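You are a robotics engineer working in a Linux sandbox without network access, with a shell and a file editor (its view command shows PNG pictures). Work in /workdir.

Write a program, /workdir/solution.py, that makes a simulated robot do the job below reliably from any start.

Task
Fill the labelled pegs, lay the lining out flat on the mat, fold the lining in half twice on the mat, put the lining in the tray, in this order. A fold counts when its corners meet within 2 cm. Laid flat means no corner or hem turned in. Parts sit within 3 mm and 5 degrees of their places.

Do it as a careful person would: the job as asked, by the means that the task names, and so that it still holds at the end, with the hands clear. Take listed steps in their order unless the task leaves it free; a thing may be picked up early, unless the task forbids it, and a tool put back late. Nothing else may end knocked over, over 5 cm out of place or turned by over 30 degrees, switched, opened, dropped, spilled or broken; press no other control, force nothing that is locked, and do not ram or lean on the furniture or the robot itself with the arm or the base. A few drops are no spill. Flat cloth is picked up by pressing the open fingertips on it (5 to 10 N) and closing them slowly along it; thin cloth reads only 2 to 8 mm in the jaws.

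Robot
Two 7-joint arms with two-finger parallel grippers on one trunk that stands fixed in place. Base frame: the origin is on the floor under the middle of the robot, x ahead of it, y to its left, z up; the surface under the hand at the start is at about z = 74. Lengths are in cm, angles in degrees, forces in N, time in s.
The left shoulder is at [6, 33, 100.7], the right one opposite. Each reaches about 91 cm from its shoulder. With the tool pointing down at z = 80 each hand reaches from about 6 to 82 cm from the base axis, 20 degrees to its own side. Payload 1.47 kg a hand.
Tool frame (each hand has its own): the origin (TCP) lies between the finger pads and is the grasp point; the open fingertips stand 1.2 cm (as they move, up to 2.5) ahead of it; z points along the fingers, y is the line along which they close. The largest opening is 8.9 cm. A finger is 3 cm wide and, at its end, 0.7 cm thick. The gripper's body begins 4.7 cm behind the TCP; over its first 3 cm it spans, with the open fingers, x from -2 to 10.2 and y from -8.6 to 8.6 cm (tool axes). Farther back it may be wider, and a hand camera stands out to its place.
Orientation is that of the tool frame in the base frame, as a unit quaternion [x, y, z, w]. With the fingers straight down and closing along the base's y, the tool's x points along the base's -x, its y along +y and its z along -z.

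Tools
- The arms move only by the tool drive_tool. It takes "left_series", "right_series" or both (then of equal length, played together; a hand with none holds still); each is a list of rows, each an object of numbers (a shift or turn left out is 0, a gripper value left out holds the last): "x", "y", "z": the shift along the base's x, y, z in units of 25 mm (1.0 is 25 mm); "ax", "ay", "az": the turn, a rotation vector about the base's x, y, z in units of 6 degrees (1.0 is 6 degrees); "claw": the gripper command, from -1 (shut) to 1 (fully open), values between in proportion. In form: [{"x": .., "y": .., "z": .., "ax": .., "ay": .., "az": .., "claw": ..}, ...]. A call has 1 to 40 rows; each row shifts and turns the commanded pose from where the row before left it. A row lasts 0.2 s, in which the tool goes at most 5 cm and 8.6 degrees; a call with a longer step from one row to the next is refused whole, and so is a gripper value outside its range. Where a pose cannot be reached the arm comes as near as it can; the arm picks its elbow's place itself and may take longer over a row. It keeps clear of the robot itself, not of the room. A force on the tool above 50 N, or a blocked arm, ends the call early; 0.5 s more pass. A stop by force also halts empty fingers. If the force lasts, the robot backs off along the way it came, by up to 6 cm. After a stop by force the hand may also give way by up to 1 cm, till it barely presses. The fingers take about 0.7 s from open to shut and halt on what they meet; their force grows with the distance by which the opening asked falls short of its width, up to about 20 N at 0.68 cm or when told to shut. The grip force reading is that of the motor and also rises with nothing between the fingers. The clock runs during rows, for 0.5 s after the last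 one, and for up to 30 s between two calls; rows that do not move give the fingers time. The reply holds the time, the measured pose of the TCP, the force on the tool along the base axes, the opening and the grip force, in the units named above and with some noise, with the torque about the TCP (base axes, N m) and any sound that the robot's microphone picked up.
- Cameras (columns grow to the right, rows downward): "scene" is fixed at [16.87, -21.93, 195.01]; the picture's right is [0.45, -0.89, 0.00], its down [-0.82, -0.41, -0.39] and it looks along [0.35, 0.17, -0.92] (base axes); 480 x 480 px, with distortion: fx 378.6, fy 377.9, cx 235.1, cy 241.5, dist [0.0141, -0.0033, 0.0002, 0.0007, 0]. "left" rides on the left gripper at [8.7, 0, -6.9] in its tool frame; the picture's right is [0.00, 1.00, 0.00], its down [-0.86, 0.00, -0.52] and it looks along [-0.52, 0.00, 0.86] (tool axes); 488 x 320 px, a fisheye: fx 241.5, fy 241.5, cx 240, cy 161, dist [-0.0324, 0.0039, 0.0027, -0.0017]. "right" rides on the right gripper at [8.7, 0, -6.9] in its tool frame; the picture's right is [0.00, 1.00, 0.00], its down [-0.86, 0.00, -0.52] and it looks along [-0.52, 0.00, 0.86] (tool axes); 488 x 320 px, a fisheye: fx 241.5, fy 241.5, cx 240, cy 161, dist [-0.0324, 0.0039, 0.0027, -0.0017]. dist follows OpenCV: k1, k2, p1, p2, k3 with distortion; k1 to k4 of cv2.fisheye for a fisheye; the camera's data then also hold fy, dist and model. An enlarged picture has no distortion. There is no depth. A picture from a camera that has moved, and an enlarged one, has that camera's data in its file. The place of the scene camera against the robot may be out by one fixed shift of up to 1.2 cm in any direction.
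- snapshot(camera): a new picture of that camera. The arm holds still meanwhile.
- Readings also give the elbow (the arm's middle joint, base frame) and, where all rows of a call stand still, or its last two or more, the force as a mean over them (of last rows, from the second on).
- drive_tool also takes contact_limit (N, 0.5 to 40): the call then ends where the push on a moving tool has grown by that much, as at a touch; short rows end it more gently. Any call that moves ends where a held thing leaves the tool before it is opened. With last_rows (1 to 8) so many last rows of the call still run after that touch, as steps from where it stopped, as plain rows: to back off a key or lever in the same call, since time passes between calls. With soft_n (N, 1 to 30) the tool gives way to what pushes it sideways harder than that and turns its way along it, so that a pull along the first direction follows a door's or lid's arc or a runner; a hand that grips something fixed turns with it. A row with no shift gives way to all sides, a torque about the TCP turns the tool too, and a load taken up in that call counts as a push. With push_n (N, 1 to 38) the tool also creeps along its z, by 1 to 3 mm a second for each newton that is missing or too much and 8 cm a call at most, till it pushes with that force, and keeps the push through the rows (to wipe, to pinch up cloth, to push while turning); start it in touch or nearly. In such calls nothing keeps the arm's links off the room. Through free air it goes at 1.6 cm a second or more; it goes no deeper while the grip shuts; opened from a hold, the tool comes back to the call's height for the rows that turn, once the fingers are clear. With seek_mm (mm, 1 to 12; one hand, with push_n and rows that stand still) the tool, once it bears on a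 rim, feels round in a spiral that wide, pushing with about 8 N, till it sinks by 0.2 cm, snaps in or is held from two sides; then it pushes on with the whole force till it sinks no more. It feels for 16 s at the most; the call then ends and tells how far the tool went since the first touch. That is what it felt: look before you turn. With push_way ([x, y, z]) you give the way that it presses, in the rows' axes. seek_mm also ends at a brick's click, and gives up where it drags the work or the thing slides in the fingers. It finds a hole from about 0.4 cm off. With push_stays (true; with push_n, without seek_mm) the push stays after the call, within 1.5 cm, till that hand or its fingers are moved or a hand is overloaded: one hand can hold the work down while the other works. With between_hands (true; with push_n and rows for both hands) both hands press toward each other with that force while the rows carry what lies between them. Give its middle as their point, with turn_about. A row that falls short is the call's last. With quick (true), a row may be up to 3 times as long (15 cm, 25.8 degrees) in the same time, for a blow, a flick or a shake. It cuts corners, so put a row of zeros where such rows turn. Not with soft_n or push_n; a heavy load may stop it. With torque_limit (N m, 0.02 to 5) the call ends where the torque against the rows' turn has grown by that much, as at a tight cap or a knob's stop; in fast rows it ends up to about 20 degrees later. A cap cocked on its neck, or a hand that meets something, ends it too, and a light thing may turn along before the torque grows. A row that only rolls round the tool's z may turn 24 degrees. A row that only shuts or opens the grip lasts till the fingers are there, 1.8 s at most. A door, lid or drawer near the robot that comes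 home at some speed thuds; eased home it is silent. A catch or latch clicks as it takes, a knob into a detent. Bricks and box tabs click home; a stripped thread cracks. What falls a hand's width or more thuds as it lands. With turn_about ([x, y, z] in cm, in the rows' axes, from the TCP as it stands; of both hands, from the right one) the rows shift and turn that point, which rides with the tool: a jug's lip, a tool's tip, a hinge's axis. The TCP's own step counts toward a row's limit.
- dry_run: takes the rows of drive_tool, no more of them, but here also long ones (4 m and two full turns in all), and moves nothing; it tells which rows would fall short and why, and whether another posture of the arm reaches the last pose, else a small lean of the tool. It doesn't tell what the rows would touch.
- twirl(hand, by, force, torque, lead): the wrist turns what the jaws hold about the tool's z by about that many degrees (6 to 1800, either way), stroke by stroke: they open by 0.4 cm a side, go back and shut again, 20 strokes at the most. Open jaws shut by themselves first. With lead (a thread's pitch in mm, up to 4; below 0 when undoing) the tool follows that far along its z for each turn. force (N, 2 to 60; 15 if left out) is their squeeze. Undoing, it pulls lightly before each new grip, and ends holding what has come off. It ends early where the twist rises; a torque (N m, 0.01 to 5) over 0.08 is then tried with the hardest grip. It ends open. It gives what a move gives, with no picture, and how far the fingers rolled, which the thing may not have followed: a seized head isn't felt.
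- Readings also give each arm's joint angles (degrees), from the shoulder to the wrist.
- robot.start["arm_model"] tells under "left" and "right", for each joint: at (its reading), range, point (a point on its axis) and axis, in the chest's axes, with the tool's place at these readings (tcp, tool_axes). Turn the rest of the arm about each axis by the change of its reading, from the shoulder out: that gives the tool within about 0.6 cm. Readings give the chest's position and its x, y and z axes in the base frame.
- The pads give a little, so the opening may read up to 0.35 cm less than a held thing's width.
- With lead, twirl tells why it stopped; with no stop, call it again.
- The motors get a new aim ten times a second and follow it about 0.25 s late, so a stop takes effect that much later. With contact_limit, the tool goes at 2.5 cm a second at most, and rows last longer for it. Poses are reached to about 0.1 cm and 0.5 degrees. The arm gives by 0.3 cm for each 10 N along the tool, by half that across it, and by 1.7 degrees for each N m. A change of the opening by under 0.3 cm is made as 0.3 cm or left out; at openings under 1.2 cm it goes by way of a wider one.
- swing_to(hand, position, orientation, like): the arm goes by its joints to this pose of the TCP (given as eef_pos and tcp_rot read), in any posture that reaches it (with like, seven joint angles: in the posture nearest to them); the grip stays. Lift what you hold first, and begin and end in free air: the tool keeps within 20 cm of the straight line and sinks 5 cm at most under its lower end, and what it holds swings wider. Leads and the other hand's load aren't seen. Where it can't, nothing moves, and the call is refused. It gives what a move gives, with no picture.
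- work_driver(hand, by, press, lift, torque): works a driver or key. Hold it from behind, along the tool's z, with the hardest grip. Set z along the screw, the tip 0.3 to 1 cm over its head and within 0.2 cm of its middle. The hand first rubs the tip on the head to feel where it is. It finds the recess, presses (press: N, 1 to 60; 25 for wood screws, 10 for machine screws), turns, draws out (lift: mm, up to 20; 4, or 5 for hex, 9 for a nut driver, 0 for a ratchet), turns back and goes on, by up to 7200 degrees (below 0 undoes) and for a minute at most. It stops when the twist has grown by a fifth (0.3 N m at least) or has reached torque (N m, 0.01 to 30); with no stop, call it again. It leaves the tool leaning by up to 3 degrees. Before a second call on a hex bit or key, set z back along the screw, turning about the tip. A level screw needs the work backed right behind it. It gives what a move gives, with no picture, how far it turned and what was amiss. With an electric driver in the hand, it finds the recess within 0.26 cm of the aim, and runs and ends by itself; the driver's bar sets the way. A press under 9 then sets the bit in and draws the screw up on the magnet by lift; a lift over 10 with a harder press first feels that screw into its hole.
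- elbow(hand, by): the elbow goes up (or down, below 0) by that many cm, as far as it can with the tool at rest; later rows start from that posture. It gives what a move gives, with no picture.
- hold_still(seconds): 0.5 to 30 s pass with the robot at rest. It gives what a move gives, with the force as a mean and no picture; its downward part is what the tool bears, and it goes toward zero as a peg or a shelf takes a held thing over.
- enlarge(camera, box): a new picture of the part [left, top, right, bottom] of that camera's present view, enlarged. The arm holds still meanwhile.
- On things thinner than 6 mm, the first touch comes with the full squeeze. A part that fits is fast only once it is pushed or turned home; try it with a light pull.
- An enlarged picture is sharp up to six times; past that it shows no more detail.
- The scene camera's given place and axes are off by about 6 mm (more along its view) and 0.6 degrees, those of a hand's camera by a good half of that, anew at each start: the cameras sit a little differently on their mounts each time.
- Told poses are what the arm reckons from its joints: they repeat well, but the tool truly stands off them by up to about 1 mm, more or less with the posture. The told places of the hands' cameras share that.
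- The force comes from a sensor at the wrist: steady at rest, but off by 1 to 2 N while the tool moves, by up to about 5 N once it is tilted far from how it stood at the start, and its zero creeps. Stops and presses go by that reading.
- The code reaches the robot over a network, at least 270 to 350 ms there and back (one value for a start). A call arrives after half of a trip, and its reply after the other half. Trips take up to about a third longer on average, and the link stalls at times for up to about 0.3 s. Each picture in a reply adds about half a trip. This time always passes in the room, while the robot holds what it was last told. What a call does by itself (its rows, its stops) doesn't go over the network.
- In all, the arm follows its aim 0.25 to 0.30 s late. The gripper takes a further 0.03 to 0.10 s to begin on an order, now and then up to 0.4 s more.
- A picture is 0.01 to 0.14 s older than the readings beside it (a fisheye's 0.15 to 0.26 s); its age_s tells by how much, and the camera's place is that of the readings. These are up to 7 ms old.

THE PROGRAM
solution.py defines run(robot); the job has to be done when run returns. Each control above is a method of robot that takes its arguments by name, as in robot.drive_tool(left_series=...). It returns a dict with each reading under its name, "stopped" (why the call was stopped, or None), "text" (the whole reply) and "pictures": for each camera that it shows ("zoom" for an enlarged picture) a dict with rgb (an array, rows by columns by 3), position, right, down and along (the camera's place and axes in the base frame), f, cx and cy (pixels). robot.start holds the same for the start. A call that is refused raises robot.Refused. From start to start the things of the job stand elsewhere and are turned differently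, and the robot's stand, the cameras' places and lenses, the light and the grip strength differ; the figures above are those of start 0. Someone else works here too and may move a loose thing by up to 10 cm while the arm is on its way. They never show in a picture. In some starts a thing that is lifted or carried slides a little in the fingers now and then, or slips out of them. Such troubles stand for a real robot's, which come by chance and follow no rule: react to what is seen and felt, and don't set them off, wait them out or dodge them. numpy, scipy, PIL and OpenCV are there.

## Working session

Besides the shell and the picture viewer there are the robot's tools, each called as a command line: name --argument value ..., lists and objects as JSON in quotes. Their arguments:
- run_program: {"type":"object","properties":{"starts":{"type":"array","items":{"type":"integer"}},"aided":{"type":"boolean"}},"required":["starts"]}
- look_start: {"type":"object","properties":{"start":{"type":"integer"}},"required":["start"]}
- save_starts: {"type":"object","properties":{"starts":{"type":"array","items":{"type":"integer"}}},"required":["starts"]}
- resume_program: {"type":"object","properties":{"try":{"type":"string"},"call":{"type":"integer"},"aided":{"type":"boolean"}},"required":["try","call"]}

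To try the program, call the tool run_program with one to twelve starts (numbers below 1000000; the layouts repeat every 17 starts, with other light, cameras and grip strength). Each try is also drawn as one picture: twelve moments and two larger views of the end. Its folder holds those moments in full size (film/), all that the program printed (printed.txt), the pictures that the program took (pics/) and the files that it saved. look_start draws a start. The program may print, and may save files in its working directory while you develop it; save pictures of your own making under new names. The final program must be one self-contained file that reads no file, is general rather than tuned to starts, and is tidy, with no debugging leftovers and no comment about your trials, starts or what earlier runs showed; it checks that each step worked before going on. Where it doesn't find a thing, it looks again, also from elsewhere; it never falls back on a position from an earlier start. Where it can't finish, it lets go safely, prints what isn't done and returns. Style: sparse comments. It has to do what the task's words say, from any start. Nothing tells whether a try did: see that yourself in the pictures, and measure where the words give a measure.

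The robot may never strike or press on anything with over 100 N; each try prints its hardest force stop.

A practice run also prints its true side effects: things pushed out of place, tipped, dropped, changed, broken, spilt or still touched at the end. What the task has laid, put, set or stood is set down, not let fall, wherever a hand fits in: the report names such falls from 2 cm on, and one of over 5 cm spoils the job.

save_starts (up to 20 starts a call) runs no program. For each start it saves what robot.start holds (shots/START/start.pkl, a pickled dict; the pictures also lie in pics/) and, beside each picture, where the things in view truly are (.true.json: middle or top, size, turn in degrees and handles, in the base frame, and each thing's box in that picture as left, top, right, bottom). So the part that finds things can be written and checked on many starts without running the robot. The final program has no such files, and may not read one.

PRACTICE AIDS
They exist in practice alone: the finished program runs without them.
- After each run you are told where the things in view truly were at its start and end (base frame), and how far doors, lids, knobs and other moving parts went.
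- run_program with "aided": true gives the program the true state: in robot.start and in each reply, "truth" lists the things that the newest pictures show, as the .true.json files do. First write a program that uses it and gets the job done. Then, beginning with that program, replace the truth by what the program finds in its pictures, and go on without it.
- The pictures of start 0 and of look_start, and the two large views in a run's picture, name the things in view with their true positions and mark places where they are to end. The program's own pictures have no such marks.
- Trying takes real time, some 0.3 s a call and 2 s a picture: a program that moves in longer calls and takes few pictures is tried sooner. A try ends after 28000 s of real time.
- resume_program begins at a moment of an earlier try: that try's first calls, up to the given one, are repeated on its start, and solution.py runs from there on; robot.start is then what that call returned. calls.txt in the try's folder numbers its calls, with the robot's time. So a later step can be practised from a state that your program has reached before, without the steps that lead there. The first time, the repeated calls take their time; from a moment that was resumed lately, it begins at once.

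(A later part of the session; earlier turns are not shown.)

```bash
cd /workdir; cat dev/p6_fold.py dev/dbg.py dev/e37.py dev/steps.py dev/picat.py dev/mont2.py
```

```text
# ---------------------------------------------------------------- folding the lining

LANE, RIM, OVERHANG, BITE = 45.0, 2.0, 2.6, 2.0


def find_edge(arms, home):
    """The y of the table's left edge, which lies a rim's width beyond the mat."""
    found = []
    for turned in (False, True):
        picture = look_down(arms, "left", np.array([LANE, home[1] + 49]), 100, turned)
        plan = Plan(picture, picture["position"][:2], 16, TABLE, 0.1)
        green = ndimage.binary_opening(plan.masks["green"], iterations=3)
        found.append(np.median(np.where(green, plan.grid[..., 1], -np.inf).max(1)[100:220]))
    log('edge', found)
    return np.mean(found) + RIM


def measure(arms, hand, xy, z=112):
    """The outermost corners as the mean of two opposite views, which cancels the camera's errors."""
    views = [Outline(look_down(arms, hand, np.asarray(xy), z, turned)) for turned in (False, True)]
    return np.mean([outline.points[outline.outermost()] for outline in views], axis=0)


def fold_first(arms, home):
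    """Pinch a crest along the middle, lift it until both halves hang free and draw them out on the mat."""
    corners = measure(arms, "right", home)
    log('flat', str(corners).replace('\n', ''), sides_of(corners)); truth(arms, 'FLAT')
    right, left = corners[:2].mean(0), corners[2:].mean(0)
    way = unit(left - right)
    arms.holding = dict.fromkeys(HANDS, 0)
    pinch(arms, {"left": pose(left - 3 * way, TOUCH, bearing(way) + 180),
                 "right": pose(right + 3 * way, TOUCH, bearing(way) - 180)})
    gap, free = length(arms.at("left")[:2] - arms.at("right")[:2]), TABLE + 0.7 + SHORT / 2

    def stop(x, z, lean=0.0):
        return {hand: pose(home + [x, SIDE[hand] * gap / 2], z, 90 + 180 * SIDE[hand], [-lean, 0]) for hand in HANDS}

    bear(arms, {hand: raised(arms.at(hand), 8) for hand in HANDS}, stop(-12.5, free + 2), step=2.5)
    bear(arms, stop(-7, free - 0.7), stop(-0.5, free - 5.2, 14), stop(7, TABLE + 6, 35), stop(9.5, TABLE + 3.9, 35), step=2)
    arms.grip(dict.fromkeys(HANDS, 3))
    arms.holding.clear()
    arms.go(stop(12, TABLE + 8, 35), stop(9.5, TABLE + 14), step=2)
    truth(arms, 'FOLD1')


def slide(arms, spot, *stops):
    """Press on the folded lining with the open left hand and slide it through these places and yaws."""
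    land(arms, {"left": spot}, 7)
    z = arms.at("left")[2]
    rows = arms.rows([{"left": pose(xy, z, yaw)} for xy, yaw in stops], 1.5, 5.5)
    arms.play({"left": [{}] * 9 + rows["left"] + [{}]}, push_n=5)
    rep(arms, 'slid', ['left'])
    arms.lift(["left"], 5)


def long_way(corners):
    return unit(corners[2:].mean(0) - corners[:2].mean(0))


def slide_over_edge(arms, corners, edge, size):
    """Slide the folded lining until its left end overhangs the table's edge; returns that end and its direction."""
    end, way = corners[2:].mean(0), long_way(corners)
    for _ in range(3):
        start = end - (OVERHANG + 6.5) * way
        slide(arms, pose(start, TOUCH, bearing(way) + 90),
              ([LANE, min(start[1] + 6, edge - 6.5)], 180), ([LANE, edge - 6.5], 180))
        corners = measure(arms, "left", [LANE, edge + OVERHANG - size + 4], 106)
        way = long_way(corners)
        end = corners[:2].mean(0) + size * way
        log('piece', str(corners).replace('\n', ''), sides_of(corners), 'end', end); truth(arms, 'SLIDE')
        if abs(end[1] - edge - OVERHANG) < 0.7 and abs(bearing(way) - 90) < 4:
            return end, way
    raise Failed("the lining does not slide to the table's edge")


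def take_by_faces(arms, end, way):
    def stop(out, z, lean=-75):
        return tips_at(end + out * way, TABLE + z, way, lean)

    arms.move("left", stop(3, 10, -30), stop(3, 0), width=4.4)
    rep(arms, 'before', ['left'])
    arms.move("left", stop(0.5, -0.4), stop(-BITE, -0.1), step=0.6, contact_limit=4)
    arms.grip({"left": 0}, 4)
    arms.holding = {"left": 0}
    rep(arms, 'faces', ['left'])
    arms.call('enlarge', camera='left', box=[150, 70, 340, 260])
    check_hold(arms)


def fold_second(arms, home, edge):
    """Carry the strip's left end over onto its right end."""
    end, way = slide_over_edge(arms, measure(arms, "left", home + [2, 16], 106), edge, LONG)
    take_by_faces(arms, end, way)
    half = LONG / 2 - BITE

    def stop(run, z, lean):
        return {"left": tips_at(end - (BITE + run) * way, TABLE + z, way, lean)}

    bear(arms, stop(1, 4, -55), stop(half / 2, half / 2 + 1.5, -25), stop(half, half - 0.5, 0), step=2)
    rep(arms, 'apex', ['left'])
    bear(arms, stop(1.5 * half, half / 2 + 1.5, 25), stop(2 * half - 1.8, 4.5, 42), step=2)
    rep(arms, 'near', ['left'])
    bear(arms, stop(2 * half, 1.5, 45), step=1)
    rep(arms, 'down', ['left'])
    arms.grip({"left": 1.6})
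    arms.holding.clear()
    arms.go(stop(2 * half + 3.5, 3.5, 45), stop(2 * half + 3.5, 12, 20), step=1.5)
    truth(arms, 'FOLD2')


def put_in_tray(arms, home, edge):
    """Turn the crest towards the tray, take it and draw the lining low over the tray's wall."""
    tray = find_tray(arms)
    corners = measure(arms, "left", [LANE, edge - 27], 100)
    spot, ready = [LANE, edge - 31], tray.place(-3.8, 32)
    slide(arms, pose(corners.mean(0), TOUCH, bearing(long_way(corners))), (spot, 110), (spot, 270), (ready, 270 + tray.yaw))
    truth(arms, 'TURNED')
    corners = measure(arms, "right", ready - [0, 6], 100)
    crest, way = corners[:2].mean(0), long_way(corners)
    log('ready', str(corners).replace('\n', ''), sides_of(corners))
    arms.holding = {"right": 0}
    land(arms, {"right": pose(crest + 0.15 * way, TOUCH + 0.3, bearing(way) - 90)}, 3.1)
    arms.play({"right": [{}] * 7 + claw_rows(3.1, 0, 6, 1.25 * way) + [{}]}, push_n=6)
    rep(arms, 'crest', ['right'])
    arms.call('enlarge', camera='right', box=[150, 70, 340, 260])

    def stop(y, z, lean):
        return {"right": tips_at(tray.place(-3.8, y), TABLE + z, tray.axes[1], lean, -1)}

    bear(arms, stop(21, 4, 20), stop(15, 6, 40), stop(0, 5.5, 40), stop(-5.8, 4, 35), stop(-8.3, 2, 35), step=1.5)
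    rep(arms, 'laid', ['right'])
    arms.grip({"right": 2})
    arms.holding.clear()
    arms.go(stop(-10, 5.5, 35), stop(-11, 14, 10), step=1.5)
    see(arms, "right", tray.well, 100)
    truth(arms, 'TRAY')


import time as _t, pickle as _pk, builtins as _b
np.set_printoptions(precision=1, suppress=True, linewidth=170)
_T0 = _t.time()
def log(*a):
    with open('log.txt', 'a') as f: _b.print(*a, file=f)
def lin(a):
    return [t for t in a.reading.get('truth', []) if t['name'] == 'lining']
def rep(a, tag='', hands=HANDS):
    o = a.reading
    s = ' '.join(f"{h[0]}{a.at(h)[:4]} F{a.force(h)} w{a.width(h)}/{o[h+'_finger_force']}" for h in hands)
    l = lin(a)
    log(f"[{tag}] t{o['time_s']} r{_t.time()-_T0:.0f} {s}", *( [str(l[0]['own_corners']).replace(' ',''), l[0]['lies_open']] if l else []))
_call = Arms.call
def _logged(self, name, **args):
    r = _call(self, name, **args)
    for line in r.get('text', '').split('\n'):
        if any(k in line for k in ('out of reach', 'sound', 'heard', 'microphone', 'stopped')) and 'as much as was asked' not in line:
            log('   !!', r.get('time_s'), line[:260])
    return r
Arms.call = _logged
def short(c): return {k: np.round(v, 2 if k == 'crooked' else 1).tolist() for k, v in c.items() if k not in ('sides', 'index', 'blunt')}
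def truth(a, tag):
    l = lin(a)
    if not l: return log(tag, 'no truth')
    k = np.array(l[0]['own_corners'])
    g = [round(length(k[i] - k[j]), 1) for i, j in ((0, 1), (2, 3), (0, 3), (1, 2), (0, 2), (1, 3))]
    log(tag, 't', a.reading['time_s'], 'gaps', g, 'open', l[0]['lies_open'], 'top', l[0]['top_z'], str(l[0]['own_corners']).replace(' ', ''))
def run(robot):
    a = Arms(robot)
    try:
        tray = fill_pegs(a)
        home = np.array([40.0, tray.middle[1] + 36.5])
        board = find_board(a)
        move_board(a, (board[0] + [0, np.clip(home[1] + 30 - board[0][1], 0, 15)], board[1]), home[1] + 51.5)
        log('CLOTH', a.reading['time_s'])
        lay_flat(a, home)
        edge = find_edge(a, home)
        fold_first(a, home)
        fold_second(a, home, edge)
        put_in_tray(a, home, edge)
        move_board(a, board, edge)
    except Failed as e:
        log('FAILED', e)
        print('FAILED', e)
        a.snap('scene')
    print(a.reading['time_s'], round(_t.time()-_T0))
import sys,re
# steps.py run start... : one line per look
for s in sys.argv[2:]:
    t=open(f'/workdir/runs/{sys.argv[1]}_start{s}/log.txt').read()
    t=t[t.find('CLOTH'):] if 'CLOTH' in t else t
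    print('==',s)
    for blk in t.split('[LOOK]')[1:]:
        L=blk.split('\n'); tm=L[0].split()[0]; op=L[0].split()[-1]
        m=re.search(r"share (\S+) lack (\[.*?\]) skew (\S+) hem (\S+) (spread)? ?(\[.*\])",blk)
        st=re.search(r'STEP (\S+)',blk); tr=re.findall(r'(?:TROUBLE|FAILED) (.*)',blk)
        gaps=re.findall(r'gap (\d+\.\d)\n',blk); ex=[x[:60] for x in re.findall(r'!! \S+ (.*)',blk) if 'blocked' in x or 'force' in x or 'left the' in x]
        d=f"{m[1][:4]} {re.sub(' +',' ',m[2])} k{m[3]} h{m[4]} "+re.sub(r"[\[\]',]|/0\.\d+","",m[6]) if m and float(m[1])>0.66 else (m[1][:4] if m else '')
        print(tm[1:-2],op,d,'>',st[1] if st else 'FLAT',*gaps,*[x.replace('the lining ','') for x in tr],*ex)
    for l in re.findall(r'^(?:FLAT|FOLD1|FOLD2|TURNED|TRAY) .*',t,re.M): print('  ',l[:l.find('[[')])
import sys,glob,json,re
# picat.py run tag[,tag] start... : the picture that each log line with such a tag follows (tag+ : the next picture)
run,tags=sys.argv[1:3]
for s in sys.argv[3:]:
    d=f'/workdir/runs/{run}_start{s}'
    files=[p for p in sorted(glob.glob(d+'/pics/*.png'), key=lambda p:int(p.split('/')[-1].split('_')[0])) if not p.split('/')[-1].startswith('000_')]
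    calls=[float(l.split()[1]) for l in open(d+'/calls.txt') if re.search('snapshot|enlarge',l)]
    pics=list(zip(calls[::-1],files[::-1]))[::-1]
    nxt={t.rstrip('+'):t.endswith('+') for t in tags.split(',')}
    for m in re.finditer(r'^\[?('+'|'.join(nxt)+r')\]? t ?([0-9.]+)',open(d+'/log.txt').read(),re.M):
        t=float(m.group(2)); c=[p for tt,p in pics if tt>t+0.6][:1] if nxt[m[1]] else [p for tt,p in pics if tt<=t+0.6][-1:]
        if c: print(c[0])
import sys,cv2,numpy as np
out,cols,W=sys.argv[1],int(sys.argv[2]),int(sys.argv[3]); H=int(W*0.72)
ims=[]
for f in sys.argv[4:]:
    im=cv2.imread(f)
    if im.shape[:2]==(320,488): im=im[:250,70:418]
    k=min(W/im.shape[1],H/im.shape[0]); im=cv2.resize(im,None,fx=k,fy=k,interpolation=cv2.INTER_AREA)
    c=np.zeros((H,W,3),np.uint8); c[:im.shape[0],:im.shape[1]]=im[:H,:W]
    cv2.putText(c,f.split('start')[-1].split('/')[0]+':'+f.split('/')[-1][:-4],(2,12),0,0.4,(255,255,255),1); ims.append(c)
while len(ims)%cols: ims.append(ims[0]*0)
cv2.imwrite(out,np.vstack([np.hstack(ims[i:i+cols]) for i in range(0,len(ims),cols)]))
```

```bash
cd /workdir; cat dev/p3_partsee.py dev/p4_pegs.py
```

```text
# ---------------------------------------------------------------- seeing the parts, the pegs and the board

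DECK, PEG_TOP, PEG_RING = TABLE + 2.8, TABLE + 5.0, 1.3
FAR_LIMIT = 58.5
PARTS = {"black": dict(name="roll of webbing", radius=2.8, height=2.5, core=0.875),
         "teal": dict(name="roll of binding", radius=2.6, height=2.0, core=0.875),
         "red": dict(name="spool of thread", radius=1.7, height=5.0, core=1.7)}


class Plan:
    """A picture redrawn as seen from straight above, on one level, with its colours sorted."""

    def __init__(self, picture, middle, half, z, cell=0.1, light=135):
        self.picture, self.z, self.cell = picture, z, cell
        ticks = np.arange(-half, half + cell / 2, cell)
        self.grid = np.stack(np.meshgrid(middle[0] + ticks, middle[1] + ticks, indexing="ij"), -1)
        image = self.sample(self.grid)
        hue, sat, val = hsv_of(image)
        self.masks = dict(white=image.min(-1) > light,
                          red=((hue > 330) | (hue < 10)) & (sat > 0.42) & (val > 0.15),
                          teal=(hue > 170) & (hue < 205) & (sat > 0.42),
                          black=(sat < 0.3) & (val > 0.02) & (val < 0.4),
                          green=(hue > 120) & (hue < 175) & (sat > 0.18),
                          blue=(hue > 208) & (hue < 250) & (sat > 0.28),
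                          wood=(hue > 12) & (hue < 42) & (sat > 0.18) & (sat < 0.56) & (val > 0.36))
        self.near = self.grid[..., 0] < FAR_LIMIT

    def sample(self, points):
        spots = project(self.picture, np.dstack([points, np.full(points.shape[:2], self.z)])).astype(np.float32)
        return cv2.remap(self.picture["image"], spots[..., 0], spots[..., 1], cv2.INTER_LINEAR)

    def share(self, colour, inner, outer):
        """For each place, how much of a ring round it has this colour."""
        ticks = np.arange(-round(outer / self.cell), round(outer / self.cell) + 1) * self.cell
        radius = np.hypot(*np.meshgrid(ticks, ticks))
        ring = ((radius >= inner) & (radius <= outer)).astype(np.float32)
        return cv2.filter2D(self.masks[colour].astype(np.float32), -1, ring / ring.sum(),
                            borderType=cv2.BORDER_CONSTANT)

    def best(self, score, least):
        score = score * self.near
        return self.grid[np.unravel_index(score.argmax(), score.shape)] if score.max() > least else None

    def circle(self, middle, radius):
        """The middle of the bright circle's outer edge, found from a guess."""
        ways = heading(np.arange(0, 360, 6)).T
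        for span in (0.4, 0.25):
            radii = radius + np.linspace(-span, span, 41)
            light = self.sample(middle + ways[:, None] * radii[None, :, None]).min(-1)
            fall = -ndimage.gaussian_filter1d(light, 2.5, axis=1, order=1)
            clear = fall.max(1) > 0.5 * np.percentile(fall.max(1), 75)
            edge = (middle + ways * radii[fall.argmax(1), None])[clear]
            if len(edge) < 12:
                break
            fit = optimize.least_squares(lambda c: np.linalg.norm(edge - c[:2], axis=1) - c[2], [*middle, radius],
                                         loss="cauchy", f_scale=0.03).x
            middle, radius = fit[:2], fit[2]
        return middle

    def blobs(self, colour, least):
        """The points of each patch of this colour that covers so many square cm, the largest first."""
        mask = ndimage.binary_opening(self.masks[colour] & self.near, iterations=max(1, round(0.3 / self.cell)))
        labels, _ = ndimage.label(mask)
        counts = np.bincount(labels[mask], minlength=2)
        return [self.grid[labels == k] for k in np.argsort(-counts) if counts[k] * self.cell ** 2 > least]


def box_round(points):
    """Middle, direction of the long side, and the two sides of the smallest box round these points."""
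    middle, sides, angle = cv2.minAreaRect(points.astype(np.float32))
    return np.array(middle), angle + (90.0 if sides[0] < sides[1] else 0.0), max(sides), min(sides)


def find_top(picture, colour, near, half, top, light=135):
    """The middle of an upright part's top face, which is taken to be at this height."""
    plan = Plan(picture, near, half + 3, top, light=light)
    score = 1 - plan.share("white", 0, 0.3)
    if colour == "red":
        score *= plan.share("white", 0.75, 1.45) * (1 - plan.share("white", 2.1, 2.7))
    else:
        score *= np.minimum(plan.share("white", 0.55, 0.85) * 1.6, 1) * plan.share(colour, 1.2, 2.1)
    middle = plan.best(score, 0.7 if colour == "red" else 0.4)
    return None if middle is None else plan.circle(middle, PARTS[colour]["core"])


def find_part(picture, colour, near, half, floor):
    """A part's place and, for a spool on its side, the direction of its axis."""
    middle = find_top(picture, colour, near, half, floor + PARTS[colour]["height"])
    if middle is not None:
        return dict(xy=middle, axis=None)
    thread = Plan(picture, near, half + 3, floor + 2.1).blobs("red", 8) if colour == "red" else []
    return dict(xy=thread[0].mean(0), axis=box_round(thread[0])[1]) if thread else None


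def find_peg(picture, colour, near, half):
    """The foot of the empty peg on the disc of this colour."""
    plan = Plan(picture, near, half + 2.5, DECK)
    score = plan.share(colour, 0.5, 1.0) * plan.share("blue", 1.5, 2.3) ** 2
    middle = plan.best(score, 0.25)
    return None if middle is None else plan.circle(middle, PEG_RING)


def under(picture):
    return on_level(picture, np.array([243.0, 110.0]), TABLE)[:2]


class Tray:
    """The tray and its empty pegs in one picture. Its own x runs from its middle towards the pegs."""

    def __init__(self, picture):
        patches = Plan(picture, under(picture), 32, DECK, 0.2).blobs("blue", 400)
        if not patches:
            raise Failed("the tray is not in view")
        self.middle, yaw, long, short = box_round(patches[0])
        if abs(long - 30) > 2.5 or abs(short - 25) > 2.5:
            raise Failed("the tray is not wholly in view")
        self.yaw = wrap(yaw, 180)
        self.axes = np.array([heading(self.yaw), heading(self.yaw + 90)])
        self.well = self.place(-3.8, 0)
        self.pegs = {}
        for colour, size in PARTS.items():
            xy = find_top(picture, colour, self.place(11.3, 0), 10, DECK + size["height"])
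            if xy is None or min(length(xy - self.place(11.3, y)) for y in (-8.25, 0, 8.25)) > 0.9:
                self.pegs[colour] = find_peg(picture, colour, self.place(11.3, 0), 10)

    def place(self, x, y):
        return self.middle + np.array([x, y]) @ self.axes

    def level(self, points):
        """The height of what lies under these points."""
        x, y = np.moveaxis((points - self.middle) @ self.axes.T, -1, 0)
        return np.where((abs(x) < 15.2) & (abs(y) < 12.7) & ((abs(x + 3.8) > 10.4) | (abs(y) > 11.8)), DECK, TABLE + 0.6)


# ---------------------------------------------------------------- filling the pegs

REST = {"left": pose([39, 28], 100, 10, [-16, 0]), "right": pose([46, -38], 102, -12, [-16, 0])}
PART_VIEWS = [("left", REST["left"]), ("right", pose([44, -10], 102, 0, [-16, 0])), ("right", REST["right"]),
              ("left", pose([52, 38], 104, 15, [-8, 0]))]
TRAY_VIEWS = [REST["right"], pose([50, -28], 106, -5, [-16, 0]), pose([48, -48], 106, -25, [-14, 5])]
SIGHT = 9.5
PEG_YAW = -40.0


def look_from(arms, hand, view):
    arms.go({hand: view, OTHER[hand]: REST[OTHER[hand]]}, widths={hand: FULL_OPEN})
    return arms.snap(hand)


def find_tray(arms):
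    for view in TRAY_VIEWS:
        try:
            return Tray(look_from(arms, "right", view))
        except Failed:
            continue
    raise Failed("the tray is not in view")


def locate(arms, colour):
    """The part of this colour, and the others that the same picture shows."""
    for hand, view in PART_VIEWS:
        picture = look_from(arms, hand, view)
        parts = {each: find_part(picture, each, under(picture), 24, TABLE + 0.6) for each in PARTS}
        if parts[colour]:
            return parts.pop(colour), {each: part for each, part in parts.items() if part}
    raise Failed(f"the {PARTS[colour]['name']} is not in view")


def grasps(arms, hand, colour, part, others, tray):
    """The poses in which this hand can take the part with its fingers clear of the tray, the best first."""
    xy, size = part["xy"], PARTS[colour]
    floor = float(tray.level(xy))
    if part["axis"] is None:
        z = floor + max(2.6, size["height"] - 1.6)
        poses = [pose(xy, z, middle_yaw(hand, xy) + turn) for turn in range(-165, 166, 5)]
    else:
        poses = [pose(xy, floor + 2.4, yaw, 15 * heading(yaw)) for yaw in yaw_choices(hand, xy, part["axis"])]
    prints = np.array([(x, side * (size["radius"] + y)) for x in (-1.5, 0, 1.5) for y in (0.5, 1.3, 2.1)
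                       for side in (-1, 1)])

    def is_clear(p):
        return tray.level(xy + prints @ [heading(p[3]), heading(p[3] + 90)]).max() < max(p[2] - 2.3, floor + 0.1)

    def cost(p):
        camera, jaws = xy - 10 * heading(p[3]), (size["radius"] + 4) * heading(p[3] + 90)
        room = min([gap_to_line(other["xy"], xy - jaws, xy + jaws) - 4.5 for other in others.values()] + [1.5])
        return -room + 0.2 * max(0, 20 - length(camera - SHOULDER[hand][:2])) + abs(p[3] - arms.at(hand)[3]) / 200

    return sorted((p for p in poses if reaches(hand, p) and is_clear(p)), key=cost)


def set_down(arms, hand, z):
    arms.move(hand, np.r_[arms.at(hand)[:2], z, arms.at(hand)[3:]], step=0.4, contact_limit=3)


def holds(arms, hand, colour):
    return abs(arms.width(hand) - 2 * PARTS[colour]["radius"]) < 0.7


def carry(arms, hand, colour, *poses):
    if arms.move(hand, *poses, step=3)["stopped"] or not holds(arms, hand, colour):
        raise Failed(f"the {PARTS[colour]['name']} slipped out")


def take(arms, hand, colour, grasp, rise):
    """Go down over the part with the jaws a little wider than it, grip it and lift it."""
    arms.move(hand, raised(grasp, 3.5))
    if arms.move(hand, grasp, step=0.5, contact_limit=4)["stopped"]:
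        arms.lift([hand], 0.5)
    if arms.at(hand)[2] > grasp[2] + 1.3:
        raise Failed("something is under the fingers")
    arms.grip({hand: 2 * PARTS[colour]["radius"] - 1.2}, 4)
    arms.grip({hand: 0})
    carry(arms, hand, colour, raised(grasp, rise))


def slide_clear(arms, xy, tray):
    """Draw a part away from the tray's walls with the fingertips on top of it."""
    way = unit(tray.well - xy) * (1 if max(abs(tray.axes @ (xy - tray.middle)) - [15, 12.5]) < 0 else -1)
    arms.go({"right": pose(xy, TABLE + 10, PEG_YAW), "left": REST["left"]}, widths={"right": 0})
    set_down(arms, "right", TABLE + 3.5)
    arms.play({"right": [{"x": way[0] / 4, "y": way[1] / 4}] * 8}, push_n=2)
    arms.lift(["right"], 8)


def stand_on_mat(arms, colour, tray):
    """Bring the part to a free spot that the right hand reaches, stand it there and return that spot."""
    part, others = locate(arms, colour)
    size = PARTS[colour]
    spot = np.array([41.0, max(-6.0, tray.middle[1] + 27)])
    hand = "left" if part["xy"][1] > spot[1] - 10 else "right"
    for _ in range(4):
        choices = grasps(arms, hand, colour, part, others, tray)
        if not choices and length(part["xy"] - tray.middle) < 24:
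            slide_clear(arms, part["xy"], tray)
        for grasp in choices[::max(1, len(choices) // 6)][:3]:
            arms.go({hand: raised(grasp, 9), OTHER[hand]: REST[OTHER[hand]]}, widths={hand: 2 * size["radius"] + 2.6})
            if arms.is_at(hand, raised(grasp, 9)):
                break
        else:
            raise Failed(f"the {size['name']} is out of reach")
        before, part = part, find_part(arms.snap(hand), colour, part["xy"], 11, float(tray.level(part["xy"])))
        if part is None:
            raise Failed(f"the {size['name']} has gone")
        lying = part["axis"] is not None
        if length(part["xy"] - before["xy"]) < 1.5 and lying == (before["axis"] is not None):
            break
    grasp[:2] = part["xy"]
    log('part', colour, part, grasp)
    standing = [other["xy"] for each, other in others.items() if each == "red" and other["axis"] is None]
    take(arms, hand, colour, grasp, 6.5 if any(gap_to_line(xy, part["xy"], spot) < 9 for xy in standing) else 4.2)
    rep(arms, 'taken', [hand])
    z = arms.at(hand)[2]
    if lying:
        yaw = middle_yaw(hand, spot) + 90 * SIDE[hand]
        carry(arms, hand, colour, pose(spot, z, yaw, 15 * heading(yaw)), pose(spot, TABLE + 5, yaw, -75 * heading(yaw)))
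    else:
        yaw = min(yaw_choices(hand, spot, grasp[3], 30, 160), key=lambda y: abs(y - grasp[3]))
        carry(arms, hand, colour, pose(spot, z, yaw), pose(spot, grasp[2] + 1, yaw))
    rep(arms, 'carried', [hand]); log(arms.at(hand), arms.reading[hand + '_joint angles'])
    set_down(arms, hand, TABLE + 1.8)
    rep(arms, 'set', [hand])
    arms.grip({hand: 2 * size["radius"] + 2.6}, 2)
    arms.lift([hand], 9)
    if lying:
        arms.move(hand, pose(spot, 92, yaw))
    return spot


def sight(arms, xy, z, find):
    """Bring the right hand straight over what `find` shows; the same view each time cancels the camera's errors."""
    for _ in range(3):
        arms.go({"right": pose(xy, z + SIGHT, PEG_YAW), "left": REST["left"]})
        picture = arms.snap("right")
        before, xy = xy, find(picture, xy)
        if xy is None:
            break
        if length(xy - before) < 1.2:
            return xy, picture
    raise Failed("it is not where it was seen")


def put_on_peg(arms, colour, spot, tray):
    size = PARTS[colour]
    top = TABLE + size["height"]
    if tray.pegs[colour] is None:
        raise Failed(f"the peg for the {size['name']} is hidden")
    xy, _ = sight(arms, spot, top, lambda picture, near: find_top(picture, colour, near, 11, top))
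    grasp = pose(xy, max(TABLE + 2.6, top - 1), PEG_YAW)
    arms.grip({"right": 2 * size["radius"] + 2.6})
    take(arms, "right", colour, grasp, 4.2)
    rep(arms, 'regrip', ['right'])
    carry(arms, "right", colour, pose(tray.place(0, 0), grasp[2] + 4.2, PEG_YAW),
          pose(tray.pegs[colour] + 5 * unit(tray.middle - tray.pegs[colour]), DECK + SIGHT, PEG_YAW))
    peg, picture = sight(arms, tray.pegs[colour], DECK, lambda picture, near: find_peg(picture, colour, near, 11))
    here, across = arms.at("right"), heading(PEG_YAW + 90)
    held = find_top(picture, colour, here[:2], 0.5, here[2] + top - grasp[2], 80) if colour != "red" else None
    if held is not None:
        arms.squint = (held - here[:2]) @ across
    log('squint', held is not None, round(arms.squint * 10, 1))
    seat = pose(peg - arms.squint * across, grasp[2] + DECK - TABLE, PEG_YAW)
    carry(arms, "right", colour, raised(seat, PEG_TOP - DECK + 1.2))
    set_down(arms, "right", seat[2] - 1)
    log('over seat', round(arms.at('right')[2] - seat[2], 2), arms.force('right'))
    for options in (dict(push_n=8), dict(push_n=6, seek_mm=5)):
        if arms.at("right")[2] > seat[2] + (1.4 if "seek_mm" in options else 0.2):
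            arms.play({"right": [{}] * 8}, **options)
            log(options, 'over seat', round(arms.at('right')[2] - seat[2], 2), arms.force('right'))
    if arms.at("right")[2] > seat[2] + 1.4:
        carry(arms, "right", colour, raised(arms.at("right"), 1.5), pose(tray.middle, seat[2] + 3, PEG_YAW),
              pose(spot, grasp[2] + 4.2, PEG_YAW))
        raise Failed(f"the {size['name']} does not go on its peg")
    arms.grip({"right": 2 * size["radius"] + 1.6}, 2)
    arms.lift(["right"], 7)


def let_go(arms):
    """Set down whatever the hands hold, open them and raise them."""
    for hand in HANDS:
        if arms.reading[hand + "_finger_force"] > 5 and arms.width(hand) > 1.5:
            set_down(arms, hand, TABLE + 1.8)
        arms.grip({hand: min(FULL_OPEN, arms.width(hand) + 2.5)})
        arms.lift([hand], max(0.0, 88 - arms.at(hand)[2]))


def fill_pegs(arms):
    tries = dict.fromkeys(PARTS, 10)
    while True:
        tray = find_tray(arms)
        colour = next((colour for colour in tray.pegs if tries[colour]), None)
        if colour is None:
            break
        tries[colour] -= 1
        try:
            put_on_peg(arms, colour, stand_on_mat(arms, colour, tray), tray)
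        except Failed as trouble:
            log('TROUBLE', trouble)
            let_go(arms)
    if tray.pegs:
        raise Failed("not on the pegs: " + ", ".join(PARTS[colour]["name"] for colour in tray.pegs))
    return tray
```

```bash
cd /workdir; ls; ls runs 2>/dev/null | tail -30; python3 dev/steps.py 062 34 35 36 37 38 39 41 42 43 44 46 50 | cut -c1-190
```

```text
__pycache__
dev
pics
runs
shots
solution.py
start0
tmp
049_start3
049_start4
049_start5
049_start7
049_start8
049_start9
050_start4
051_start4
052_start4
053_start4
054_start4
055_start4
056_start4
057_start4
058_start4
059_start4
060_start4
061_start4
062_start34
062_start35
062_start36
062_start37
062_start38
062_start39
062_start41
062_start42
062_start43
062_start44
062_start46
062_start50
== 34
340 0.24 0.25 > open is not in the fingers
365 0.24 0.24 > open 39.4 26.4
467 0.75 0.77 [1.9 5.4 3.1 2. ] k2.6 h1.4 -1.1/78 -12.5/16 +0.3/90 +0.1/89 > comb is not in the fingers stopped in row 2 (left hand): the held thing left the tool; 
499 0.74 0.76 [3.8 6.3 3.3 1.7] k2.5 h1.1 -1.0/81 -1.2/72 +0.2/96 +0.0/90 > open 45.4 no long hem lies bare
577 0.44 0.41 > open 39.4 32.5
679 0.44 0.44 > open 30.9 no long hem lies bare
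769 0.27 0.25 > open is not in the fingers stopped in row 23 (left hand): the held thing left the tool;
803 0.24 0.23 > open is out of reach
853 0.3 0.30 > open 38.3 no long hem lies bare
928 0.37 0.34 > open 45.5 no long hem lies bare
1007 0.33 0.31 > open 44.5 26.4
1112 0.77 0.79 [1.8 2.7 3.3 1.8] k3.5 h2.5 -1.7/62 -0.9/125 +0.1/91 -0.5/80 > open 36.6 no corner of is in reach
1188 0.44 0.41 > open 38.4 no long hem lies bare
1275 0.48 0.46 > open 34.1 no long hem lies bare
1347 0.43 0.40 > open 38.0 no long hem lies bare
1426 0.49 0.45 > open 35.0 39.5 no long hem lies bare
1543 0.3 0.28 > open 33.9 no long hem lies bare
1625 0.42 0.43 > open 35.2 no long hem lies bare
1700 0.41 0.42 > open 36.8 no long hem lies bare
1781 0.41 0.38 > open 34.5 no long hem lies bare
1858 0.4 0.37 > open 39.0 no long hem lies bare
1946 0.52 0.50 > open 40.2 no long hem lies bare does not lie flat
== 35
204 0.25 0.28 > open 41.6 no long hem lies bare
279 0.65 0.63 > open 42.9 34.2
383 0.77 0.77 [8.6 0. 4.1 0.4] k1.3 h0.3 -0.4/92 +0.2/87 +0.4/88 +0.1/97 > comb
429 0.86 0.65 > open 46.6 29.3 cannot be carried there
522 0.27 0.20 > open 35.9 33.8 cannot be carried there
619 0.27 0.22 > open no corner of is in reach
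664 0.19 0.21 > open no corner of is in reach
700 0.2 0.21 > open is not in the fingers stopped in row 5 (left hand): the held thing left the tool; 
729 0.2 0.21 > open is not in the fingers
749 0.2 0.21 > open is not in the fingers
769 0.21 0.22 > open is not in the fingers
790 0.2 0.22 > open is out of reach
833 0.34 0.37 > open 32.7 no long hem lies bare
910 0.32 0.31 > open 43.6 no long hem lies bare
995 0.45 0.30 > open 35.0 30.3 cannot be carried there
1096 0.28 0.25 > open 37.1 30.9 cannot be carried there
1189 0.3 0.32 > open is out of reach
1231 0.34 0.34 > open 36.9 no long hem lies bare
1317 0.68 0.44 > open 38.5 29.1 cannot be carried there
1423 0.33 0.28 > open no corner of is in reach
1427 0.33 0.29 > open no corner of is in reach
1432 0.33 0.29 > open no corner of is in reach does not lie flat
== 36
302 0.28 0.30 > open 40.5 28.2
401 0.73 0.72 [-2.1 11.6 3.5 7.5] k6.0 h1.8 +0.4/84 +0.0/94 -0.2/132 +0.5/81 > open 46.1 31.0
500 0.81 0.86 [0. 1.6 5. 1.4] k1.3 h1.6 +0.4/88 -4.2/54 +0.7/85 -0.8/74 > comb
547 0.78 0.79 [7. 1.8 4.4 0. ] k-0.3 h1.5 +0.2/93 -0.4/109 -0.5/86 +0.1/94 > stretch
563 0.95 0.94 [-0. 0.5 3.4 0.5] k-0.3 h0.6 +0.4/89 -0.3/85 +0.1/98 +0.2/94 > stretch
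579 0.98 0.97 [-0.1 0.1 1.4 0.5] k0.7 h0.3 +0.3/89 -0.3/102 +0.1/92 +0.3/93 > 1
608 0.98 0.97 [-0.1 0.4 1.6 0.5] k0.9 h0.2 +0.3/90 +0.1/90 +0.1/93 +0.2/94 > stretch
624 1.0 0.99 [0.1 0. 0. 0.3] k0.1 h0.2 +0.3/90 +0.1/89 +0.3/87 +0.2/90 > FLAT is not in the fingers stopped in row 13 (right hand): the held thing left the tool
   FLAT t 654.1 gaps [39.4, 39.4, 32.1, 31.9, 50.6, 50.9] open 1.0 top 74.9 
   FOLD1 t 680.8 gaps [39.4, 39.5, 0.6, 0.7, 39.4, 39.5] open 0.5 top 75.3 
   FOLD2 t 749.4 gaps [0.2, 1.0, 0.7, 0.7, 0.8, 0.8] open 0.27 top 75.6 
   TURNED t 786.1 gaps [0.2, 0.9, 0.6, 0.6, 0.8, 0.7] open 0.26 top 75.5 
== 37
233 0.28 0.29 > open 46.4 29.1
337 0.81 0.80 [4.2 1. 3.6 0. ] k-0.6 h1.5 -0.3/87 -1.1/73 -1.8/61 +0.3/85 > comb
379 0.78 0.78 [5. 0.2 7.2 0. ] k-1.8 h1.3 +0.2/91 -1.2/72 -0.7/139 +0.1/90 > stretch
395 0.91 0.90 [1.2 0. 3.8 0.2] k0.9 h1.0 +0.3/89 +0.4/93 -0.1/98 +0.1/90 > stretch
411 0.99 0.94 [0. 1. 0.3 1.1] k-2.0 h0.4 +0.4/87 +0.3/86 +0.0/89 +0.4/83 > stretch
428 1.0 0.97 [0. 0.3 0. 0.7] k0.4 h0.2 +0.4/88 +0.3/89 +0.1/88 +0.3/88 > FLAT
   FLAT t 458.2 gaps [39.6, 39.5, 32.7, 32.3, 50.9, 51.5] open 1.0 top 74.7 
   FOLD1 t 488.9 gaps [39.6, 39.6, 0.8, 0.4, 39.4, 39.8] open 0.52 top 75.5 
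   FOLD2 t 555.9 gaps [0.4, 0.9, 0.4, 0.4, 0.6, 0.8] open 0.26 top 75.9 
   TURNED t 590.6 gaps [0.4, 0.8, 0.4, 0.4, 0.5, 0.8] open 0.26 top 75.9 
   TRAY t 637.8 gaps [0.4, 0.6, 0.5, 0.4, 0.3, 0.8] open 0.27 top 76.4 
== 38
202 0.27 0.28 > open 44.0 30.8
298 0.82 0.80 [7.6 0. 3.1 0.5] k0.1 h0.6 -0.6/101 +0.3/89 -0.8/83 -0.9/84 > comb
341 0.8 0.77 [ 5.5 -0.5 5.6 0.8] k-0.4 h2.4 +0.3/90 -0.9/84 -0.0/90 +0.1/92 > open 44.6 27.2
455 0.51 0.48 > open 36.0 no long hem lies bare
538 0.4 0.38 > open 29.4 no long hem lies bare
614 0.77 0.80 [4.2 2.4 1.7 5.8] k-4.2 h1.4 +0.6/96 -1.3/111 +0.1/97 +0.1/91 > comb is not in the fingers
643 0.75 0.79 [3.1 1.5 3.2 4.9] k-3.2 h1.4 +0.5/94 -0.8/82 -0.1/111 +0.1/93 > stretch
660 0.7 0.71 [7.9 0. 3.1 5.9] k6.7 h1.0 -15.0/17 +0.2/95 +0.5/82 +0.1/94 > stretch
680 0.87 0.86 [2.9 0. 1.7 1.4] k-2.5 h0.2 -0.3/110 +0.5/86 +0.1/92 -0.4/81 > 0
705 0.81 0.83 [5.5 0. 1.6 2.8] k2.2 h1.4 -1.0/85 +0.3/97 +0.1/90 +0.3/83 > comb
756 0.75 0.73 [7.1 0. 7.9 0.2] k1.2 h1.2 +0.4/88 -0.5/93 -0.4/80 +0.4/91 > stretch
772 0.99 0.96 [1.8 0.5 0. 0.2] k0.4 h0.3 +0.5/88 +0.3/92 +0.4/90 +0.4/89 > stretch
790 1.0 0.99 [0.2 0.2 0. 0. ] k-0.5 h0.1 +0.5/88 +0.2/89 +0.4/91 +0.4/89 > FLAT
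   FLAT t 821.6 gaps [39.4, 39.4, 32.2, 31.8, 50.4, 51.1] open 1.0 top 74.6 
   FOLD1 t 853.9 gaps [39.6, 39.4, 0.7, 1.8, 39.0, 40.0] open 0.51 top 77.0 
   FOLD2 t 923.1 gaps [2.0, 1.4, 1.1, 1.8, 0.7, 1.4] open 0.26 top 76.8 
   TURNED t 960.6 gaps [2.0, 1.5, 1.1, 1.8, 0.7, 1.4] open 0.26 top 76.7 
   TRAY t 1001.6 gaps [5.9, 0.9, 4.5, 1.6, 4.5, 2.2] open 0.27 top 76.5 
== 39
215 0.26 0.27 > open 40.0 28.1
321 0.97 0.98 [0. 0.2 0.3 1.3] k0.7 h0.3 -0.3/92 +0.2/90 +0.6/89 +0.2/98 > comb
364 0.84 0.83 [ 6.3 -1. 3.3 0.8] k2.3 h1.0 +0.1/93 +0.4/86 -0.9/90 +0.1/95 > stretch
381 0.87 0.86 [ 5.2 0.7 -0.2 1.2] k-3.2 h0.7 +0.2/91 -1.6/66 +0.4/91 -0.5/77 > stretch
397 1.0 0.99 [-0.4 -0. -0.2 0.5] k-0.7 h0.2 +0.2/90 +0.1/92 +0.3/90 +0.2/84 > FLAT
   FLAT t 427.5 gaps [39.4, 39.3, 32.7, 32.1, 51.5, 50.4] open 1.0 top 74.6 
   FOLD1 t 460.3 gaps [39.5, 39.5, 0.6, 0.9, 40.0, 39.0] open 0.51 top 75.1 
   FOLD2 t 534.2 gaps [1.0, 1.3, 0.6, 1.3, 0.8, 1.2] open 0.25 top 76.1 
   TURNED t 570.8 gaps [1.0, 1.2, 0.5, 1.2, 0.7, 1.2] open 0.27 top 76.1 
   TRAY t 619.0 gaps [1.2, 0.6, 0.2, 1.3, 0.5, 1.1] open 0.25 top 76.7 
== 41
190 0.26 0.27 > open 34.4 35.1
301 0.55 0.51 > open 40.1 28.2
403 0.69 0.69 [9.7 5.8 0.4 1.1] k-3.5 h2.5 +0.5/85 -0.1/122 +0.1/86 -2.5/47 > open 38.1 28.0
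506 0.84 0.82 [2.3 0.4 5.9 0. ] k-1.6 h1.5 -0.1/103 -3.3/54 -0.4/100 +0.2/87 > comb
554 0.75 0.73 [4.3 0. 9.9 0.4] k-3.1 h2.0 +0.1/93 -0.8/84 -0.2/95 +0.2/89 > stretch
570 0.8 0.79 [0. 0. 8. 2.2] k-0.4 h1.7 +0.2/82 -1.0/79 +0.4/84 +0.2/90 > stretch
587 0.65 0.66 [4.6 0.6 6.6 7.4] k2.6 h2.3 -0.3/95 -0.9/81 -0.8/78 +0.1/92 > open 33.6 no long hem lies bare
677 0.41 0.40 > open 43.4 27.1
792 0.79 0.80 [4. 0.3 6.2 0.1] k-0.7 h2.5 +0.2/86 -0.5/130 +0.2/82 +0.2/88 > open 43.4 28.0
900 0.79 0.80 [2.3 2.3 3.8 2.4] k0.6 h0.7 +0.5/91 -4.6/46 -0.2/99 -1.7/66 > comb
947 0.75 0.75 [6.4 3. 6.3 0. ] k1.3 h0.8 +0.0/90 -0.1/78 -0.1/103 +0.2/89 > stretch
963 0.84 0.86 [2.3 1.9 0. 1.8] k-5.3 h0.7 +0.1/95 -1.6/66 +0.1/90 -0.7/71 > stretch
980 0.98 0.94 [1. 0.8 0. 1.2] k1.4 h0.3 +0.1/90 +0.7/85 +0.2/85 +0.3/86 > stretch
996 0.98 0.94 [0. 0.4 0.3 1.1] k-2.0 h0.4 +0.1/90 -0.8/78 +0.1/89 +0.3/81 > 1
1024 0.97 0.94 [0. 0.3 0.3 1.3] k-2.2 h0.3 +0.1/90 -0.6/78 +0.1/90 +0.3/82 > open 40.0 no long hem lies bare
1105 0.48 0.44 > open 40.8 no long hem lies bare
1189 0.44 0.40 > open 40.7 35.1
1299 0.73 0.69 [11.2 2. 5. 0. ] k-3.1 h0.1 -0.0/111 +0.7/84 +0.5/91 -0.3/80 > comb
1341 0.87 0.86 [3.5 0. 2. 0.8] k0.2 h1.1 -1.3/95 -1.7/72 -1.5/77 +0.1/88 > stretch
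1358 0.95 0.94 [1.7 0.1 0. 0.1] k-2.6 h0.2 -1.3/94 -1.2/75 +0.3/91 +0.2/85 > stretch
1374 1.0 0.98 [0. 0.8 0.3 0. ] k0.4 h0.1 -1.4/91 +0.7/84 +0.1/92 +0.0/89 > 0
1398 1.0 0.98 [0.1 0.8 0.3 0. ] k0.2 h0.2 -0.9/86 +0.7/85 +0.0/94 +0.1/88 > comb does not lie flat
== 42
248 0.26 0.28 > open 23.8 32.4
353 0.71 0.71 [6. 1. 6.3 0. ] k0.2 h1.5 -1.0/89 -0.1/116 -1.5/91 -0.5/93 > comb
403 0.82 0.81 [ 5.5 -0. 5.9 0.1] k-0.5 h0.6 +0.1/98 -0.4/102 -0.4/101 +0.3/89 > stretch
420 0.8 0.80 [ 4.9 -0.1 5.5 1.4] k3.8 h0.8 +0.3/84 +0.2/95 -2.0/73 +0.3/89 > stretch
437 0.86 0.86 [3.2 0. 2.4 0.8] k-1.4 h0.6 +0.2/88 +0.6/83 -2.2/78 -0.7/74 > 2
467 0.92 0.91 [ 4. -0.6 -0.3 0.4] k1.3 h0.8 +0.2/88 +0.3/86 -1.8/81 -0.4/80 > 3
490 0.92 0.91 [ 4. -0.6 -0.3 0.3] k1.0 h0.8 +0.2/88 +0.4/87 -1.7/82 -0.3/80 > open 42.9 32.1
592 0.8 0.80 [6.9 0. 3.3 0.6] k-0.9 h0.4 -1.3/104 +0.2/88 +0.2/91 -2.4/77 > comb
637 0.79 0.77 [7.4 0. 5.8 0.8] k1.2 h0.8 +0.5/92 -0.3/99 -0.8/87 +0.1/96 > stretch
654 0.77 0.79 [8.8 0. 2.1 2.2] k-3.0 h1.0 +0.6/93 +0.1/93 +0.1/95 -0.3/77 > stretch
670 0.99 0.98 [0.4 0.3 0. 0.5] k0.3 h0.5 +0.5/89 +0.2/95 +0.2/90 +0.1/84 > FLAT is not in the fingers stopped in row 9 (right hand): the held thing left the tool;
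   FLAT t 700.1 gaps [39.1, 39.6, 32.6, 32.1, 51.1, 50.8] open 0.99 top 74.8 
   FOLD1 t 727.0 gaps [39.2, 39.7, 0.4, 0.8, 39.8, 39.1] open 0.53 top 75.3 
   FOLD2 t 800.8 gaps [0.8, 1.5, 0.8, 0.9, 0.7, 1.5] open 0.25 top 75.7 
   TURNED t 838.3 gaps [0.8, 1.4, 0.9, 0.9, 0.6, 1.4] open 0.26 top 75.5 
== 43
260 0.3 0.31 > open 37.8 no long hem lies bare
336 0.61 0.57 > open 43.8 26.4
439 0.79 0.78 [5.6 2.4 5.3 0. ] k-1.3 h2.1 +0.0/92 +0.1/89 -1.9/59 +0.1/91 > open 45.8 29.8
544 0.83 0.81 [-2.2 9.7 -2.5 7.7] k1.4 h2.2 -0.5/75 +0.1/88 -0.3/102 -0.8/99 > open 35.4 no long hem lies bare
628 0.44 0.42 > open 28.2 is not in the fingers stopped in row 2 (left hand): the held thing left the tool; 
723 0.33 0.33 > open is not in the fingers
781 0.31 0.31 > open 44.6 29.7
884 0.56 0.53 > open 28.4 34.2
986 0.61 0.59 > open 41.9 is not in the fingers stopped in row 2 (left hand): the held thing left the tool; 
1084 0.64 0.63 > open 45.6 is not in the fingers
1184 0.52 0.50 > open 43.6 no long hem lies bare
1256 0.5 0.48 > open 43.3 no long hem lies bare
1350 0.49 0.45 > open 44.2 29.5
1451 0.86 0.86 [2.6 0. 5. 1.1] k3.4 h0.4 +0.4/97 -1.4/102 -1.5/68 +0.7/89 > comb
1499 0.82 0.80 [4.5 0. 5.2 0.3] k-0.1 h0.8 +0.0/93 -0.7/115 -2.8/52 -0.8/92 > stretch
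1515 0.9 0.88 [0. 0.1 5.4 1. ] k4.3 h0.3 +0.2/87 -0.8/112 -1.4/67 +0.7/93 > stretch
1531 0.99 0.97 [0. 0.2 0.1 0.4] k-0.6 h0.2 +0.2/90 -0.8/108 +0.2/89 -1.5/87 > 1
1561 1.0 0.98 [0.2 0.4 0. 0.2] k-0.1 h0.3 +0.2/89 +0.4/96 +0.1/89 -1.6/85 > 3
1585 1.0 0.99 [0.3 0.3 0. 0.2] k-0.1 h0.4 +0.2/90 +0.4/97 +0.1/90 -0.8/87 > comb
1634 0.81 0.79 [ 5.9 -0.2 6.1 0.5] k0.3 h0.4 +0.1/91 -1.3/96 -0.8/83 -0.9/90 > stretch
1654 0.99 0.96 [0.9 0.3 0. 0.3] k-0.2 h0.6 +0.2/91 -0.5/100 +0.3/89 -1.4/89 > 1
1687 1.0 0.97 [0.8 0.3 0. 0.3] k0.0 h0.2 +0.2/91 +0.5/93 +0.4/88 -1.5/89 > 3 does not lie flat
== 44
216 0.24 0.23 > open 35.5 26.3
316 0.79 0.82 [2.5 4. 2.8 0. ] k1.0 h2.8 +0.5/88 -1.3/105 -0.0/152 +0.1/92 > open 43.8 no long hem lies bare
397 0.53 0.50 > open 42.0 33.5
504 0.87 0.87 [4.2 0.2 1.4 0. ] k-2.2 h0.3 -1.1/89 +0.3/89 -1.0/93 -0.7/81 > comb
548 0.8 0.80 [6.3 0. 4.8 0.4] k0.3 h1.0 +0.2/93 +0.5/83 -1.9/82 +0.1/88 > stretch
565 0.89 0.86 [5.6 0. 0. 0.8] k-3.5 h0.3 +0.2/93 -2.7/54 -1.7/86 -0.3/79 > stretch
582 1.0 0.97 [0. 0.1 0.1 0.5] k0.1 h0.2 +0.3/89 +0.3/87 -1.6/88 +0.0/88 > 2
612 1.0 0.97 [-0.1 0.5 0.2 0.5] k0.3 h0.2 +0.3/88 +0.3/87 -1.7/87 +0.1/87 > open 41.2 26.4
724 0.67 0.70 [5.8 8.6 2.8 0. ] k-3.7 h2.7 -1.3/74 -1.0/101 +0.2/91 -0.7/77 > open 44.9 no long hem lies bare
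808 0.5 0.48 > open 31.5 no long hem lies bare
886 0.37 0.34 > open 29.0 no long hem lies bare
963 0.36 0.33 > open 44.6 31.5
1066 0.42 0.39 > open is out of reach
1115 0.28 0.28 > open 36.4 no long hem lies bare
1200 0.6 0.58 > open 40.8 no long hem lies bare
1294 0.54 0.52 > open is not in the fingers stopped in row 2 (left hand): the held thing left the tool; 
1330 0.53 0.51 > open 41.7 31.8
1430 0.74 0.72 [ 7.2 1.4 6.2 -0.1] k0.2 h0.9 -3.2/57 -0.4/100 -0.2/103 +0.4/82 > comb
1480 0.77 0.77 [5.7 0.7 7.5 0. ] k-0.2 h1.8 +0.1/94 -0.3/87 -0.2/106 +0.2/90 > stretch
1497 0.84 0.85 [0.3 0. 6.1 0.5] k4.9 h1.7 -0.6/79 +0.3/88 -0.8/80 +0.1/92 > stretch
1516 0.96 0.95 [0.8 0.3 0.6 0. ] k0.3 h1.7 +0.4/87 +0.3/90 -0.4/103 +0.1/89 > 2
1551 0.95 0.95 [0.4 0.6 3.2 0. ] k-0.4 h1.7 +0.4/87 +0.3/91 +0.5/93 +0.2/90 > stretch does not lie flat
== 46
202 0.22 0.22 > open is out of reach
248 0.32 0.33 > open 36.4 30.6
346 0.81 0.80 [6.5 0. 2.3 0.4] k-1.5 h0.6 -0.9/97 +0.1/90 -0.2/109 -1.0/78 > comb
394 0.81 0.79 [ 6.6 -0. 4.1 1.1] k0.7 h1.6 +0.1/95 +0.1/87 -0.1/109 +0.0/94 > stretch
410 0.96 0.94 [ 2.9 0.6 -0. 0.5] k-2.3 h0.3 +0.1/96 -0.3/87 +0.2/93 +0.2/87 > stretch
427 1.0 0.99 [ 0. 0.5 -0.1 0.5] k-0.3 h0.1 +0.2/92 +0.1/89 +0.1/92 +0.1/89 > FLAT
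   FLAT t 457.0 gaps [39.8, 39.2, 32.5, 32.3, 51.0, 51.2] open 1.0 top 75.3 
   FOLD1 t 484.4 gaps [39.8, 39.4, 0.6, 1.1, 39.7, 39.5] open 0.52 top 75.2 
   FOLD2 t 558.1 gaps [0.9, 1.0, 0.4, 0.8, 0.6, 1.2] open 0.26 top 77.4 
   TURNED t 593.8 gaps [1.0, 0.9, 0.3, 0.8, 0.5, 1.2] open 0.26 top 77.5 
   TRAY t 641.7 gaps [0.8, 0.3, 0.2, 0.8, 0.3, 0.7] open 0.27 top 77.1 
== 50
309 0.24 0.25 > open 40.0 33.5
411 0.87 0.86 [3.1 0. 1.8 1.8] k-1.3 h0.3 +0.6/97 +0.1/90 -0.7/127 -0.4/108 > comb
453 0.82 0.82 [6.6 0. 3. 0.5] k1.0 h1.0 +0.2/94 +0.2/90 -1.2/114 +0.3/88 > stretch
470 0.87 0.86 [4.6 0.4 0. 1.2] k-5.2 h0.3 +0.2/94 -4.8/37 -0.6/120 -0.7/75 > stretch
485 1.0 0.95 [ 0.3 0.6 -0. 0.6] k0.1 h0.2 +0.4/89 +0.3/88 -1.0/112 +0.4/84 > 2
515 0.98 0.95 [0. 0.9 0.4 0.3] k0.9 h0.5 +0.4/88 +0.2/88 -0.8/116 +0.4/85 > open 43.7 no long hem lies bare
593 0.53 0.50 > open 42.9 32.3
687 0.82 0.79 [6.5 0.7 2.8 0. ] k-0.8 h0.3 -1.5/98 +0.0/91 +0.5/89 -1.2/80 > comb
729 0.83 0.82 [5.2 0. 4.7 0.3] k1.4 h1.0 -0.8/97 +0.5/86 -1.3/77 +0.2/89 > stretch
745 0.95 0.92 [3.1 0.1 0. 1.7] k-3.1 h0.3 +0.7/94 +0.2/85 +0.5/86 +0.4/84 > stretch
762 1.0 0.97 [0.5 0.8 0. 1.1] k-0.2 h0.2 +0.7/86 +0.1/91 +0.6/85 +0.3/87 > stretch
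779 1.0 0.98 [0.1 0. 0. 0.7] k0.1 h0.2 +0.7/86 +0.0/90 +0.4/87 +0.1/88 > FLAT is not in the fingers stopped in row 4 (right hand): the held thing left the tool;
   FLAT t 807.8 gaps [39.4, 39.7, 32.5, 32.7, 51.2, 51.4] open 1.0 top 75.1 
   FOLD1 t 834.2 gaps [39.1, 39.8, 0.4, 0.6, 39.7, 39.2] open 0.52 top 75.6 
   FOLD2 t 900.2 gaps [0.2, 0.6, 0.4, 0.4, 0.5, 0.6] open 0.26 top 75.7 
   TURNED t 934.8 gaps [0.3, 0.7, 0.5, 0.2, 0.4, 0.7] open 0.26 top 75.6 
```

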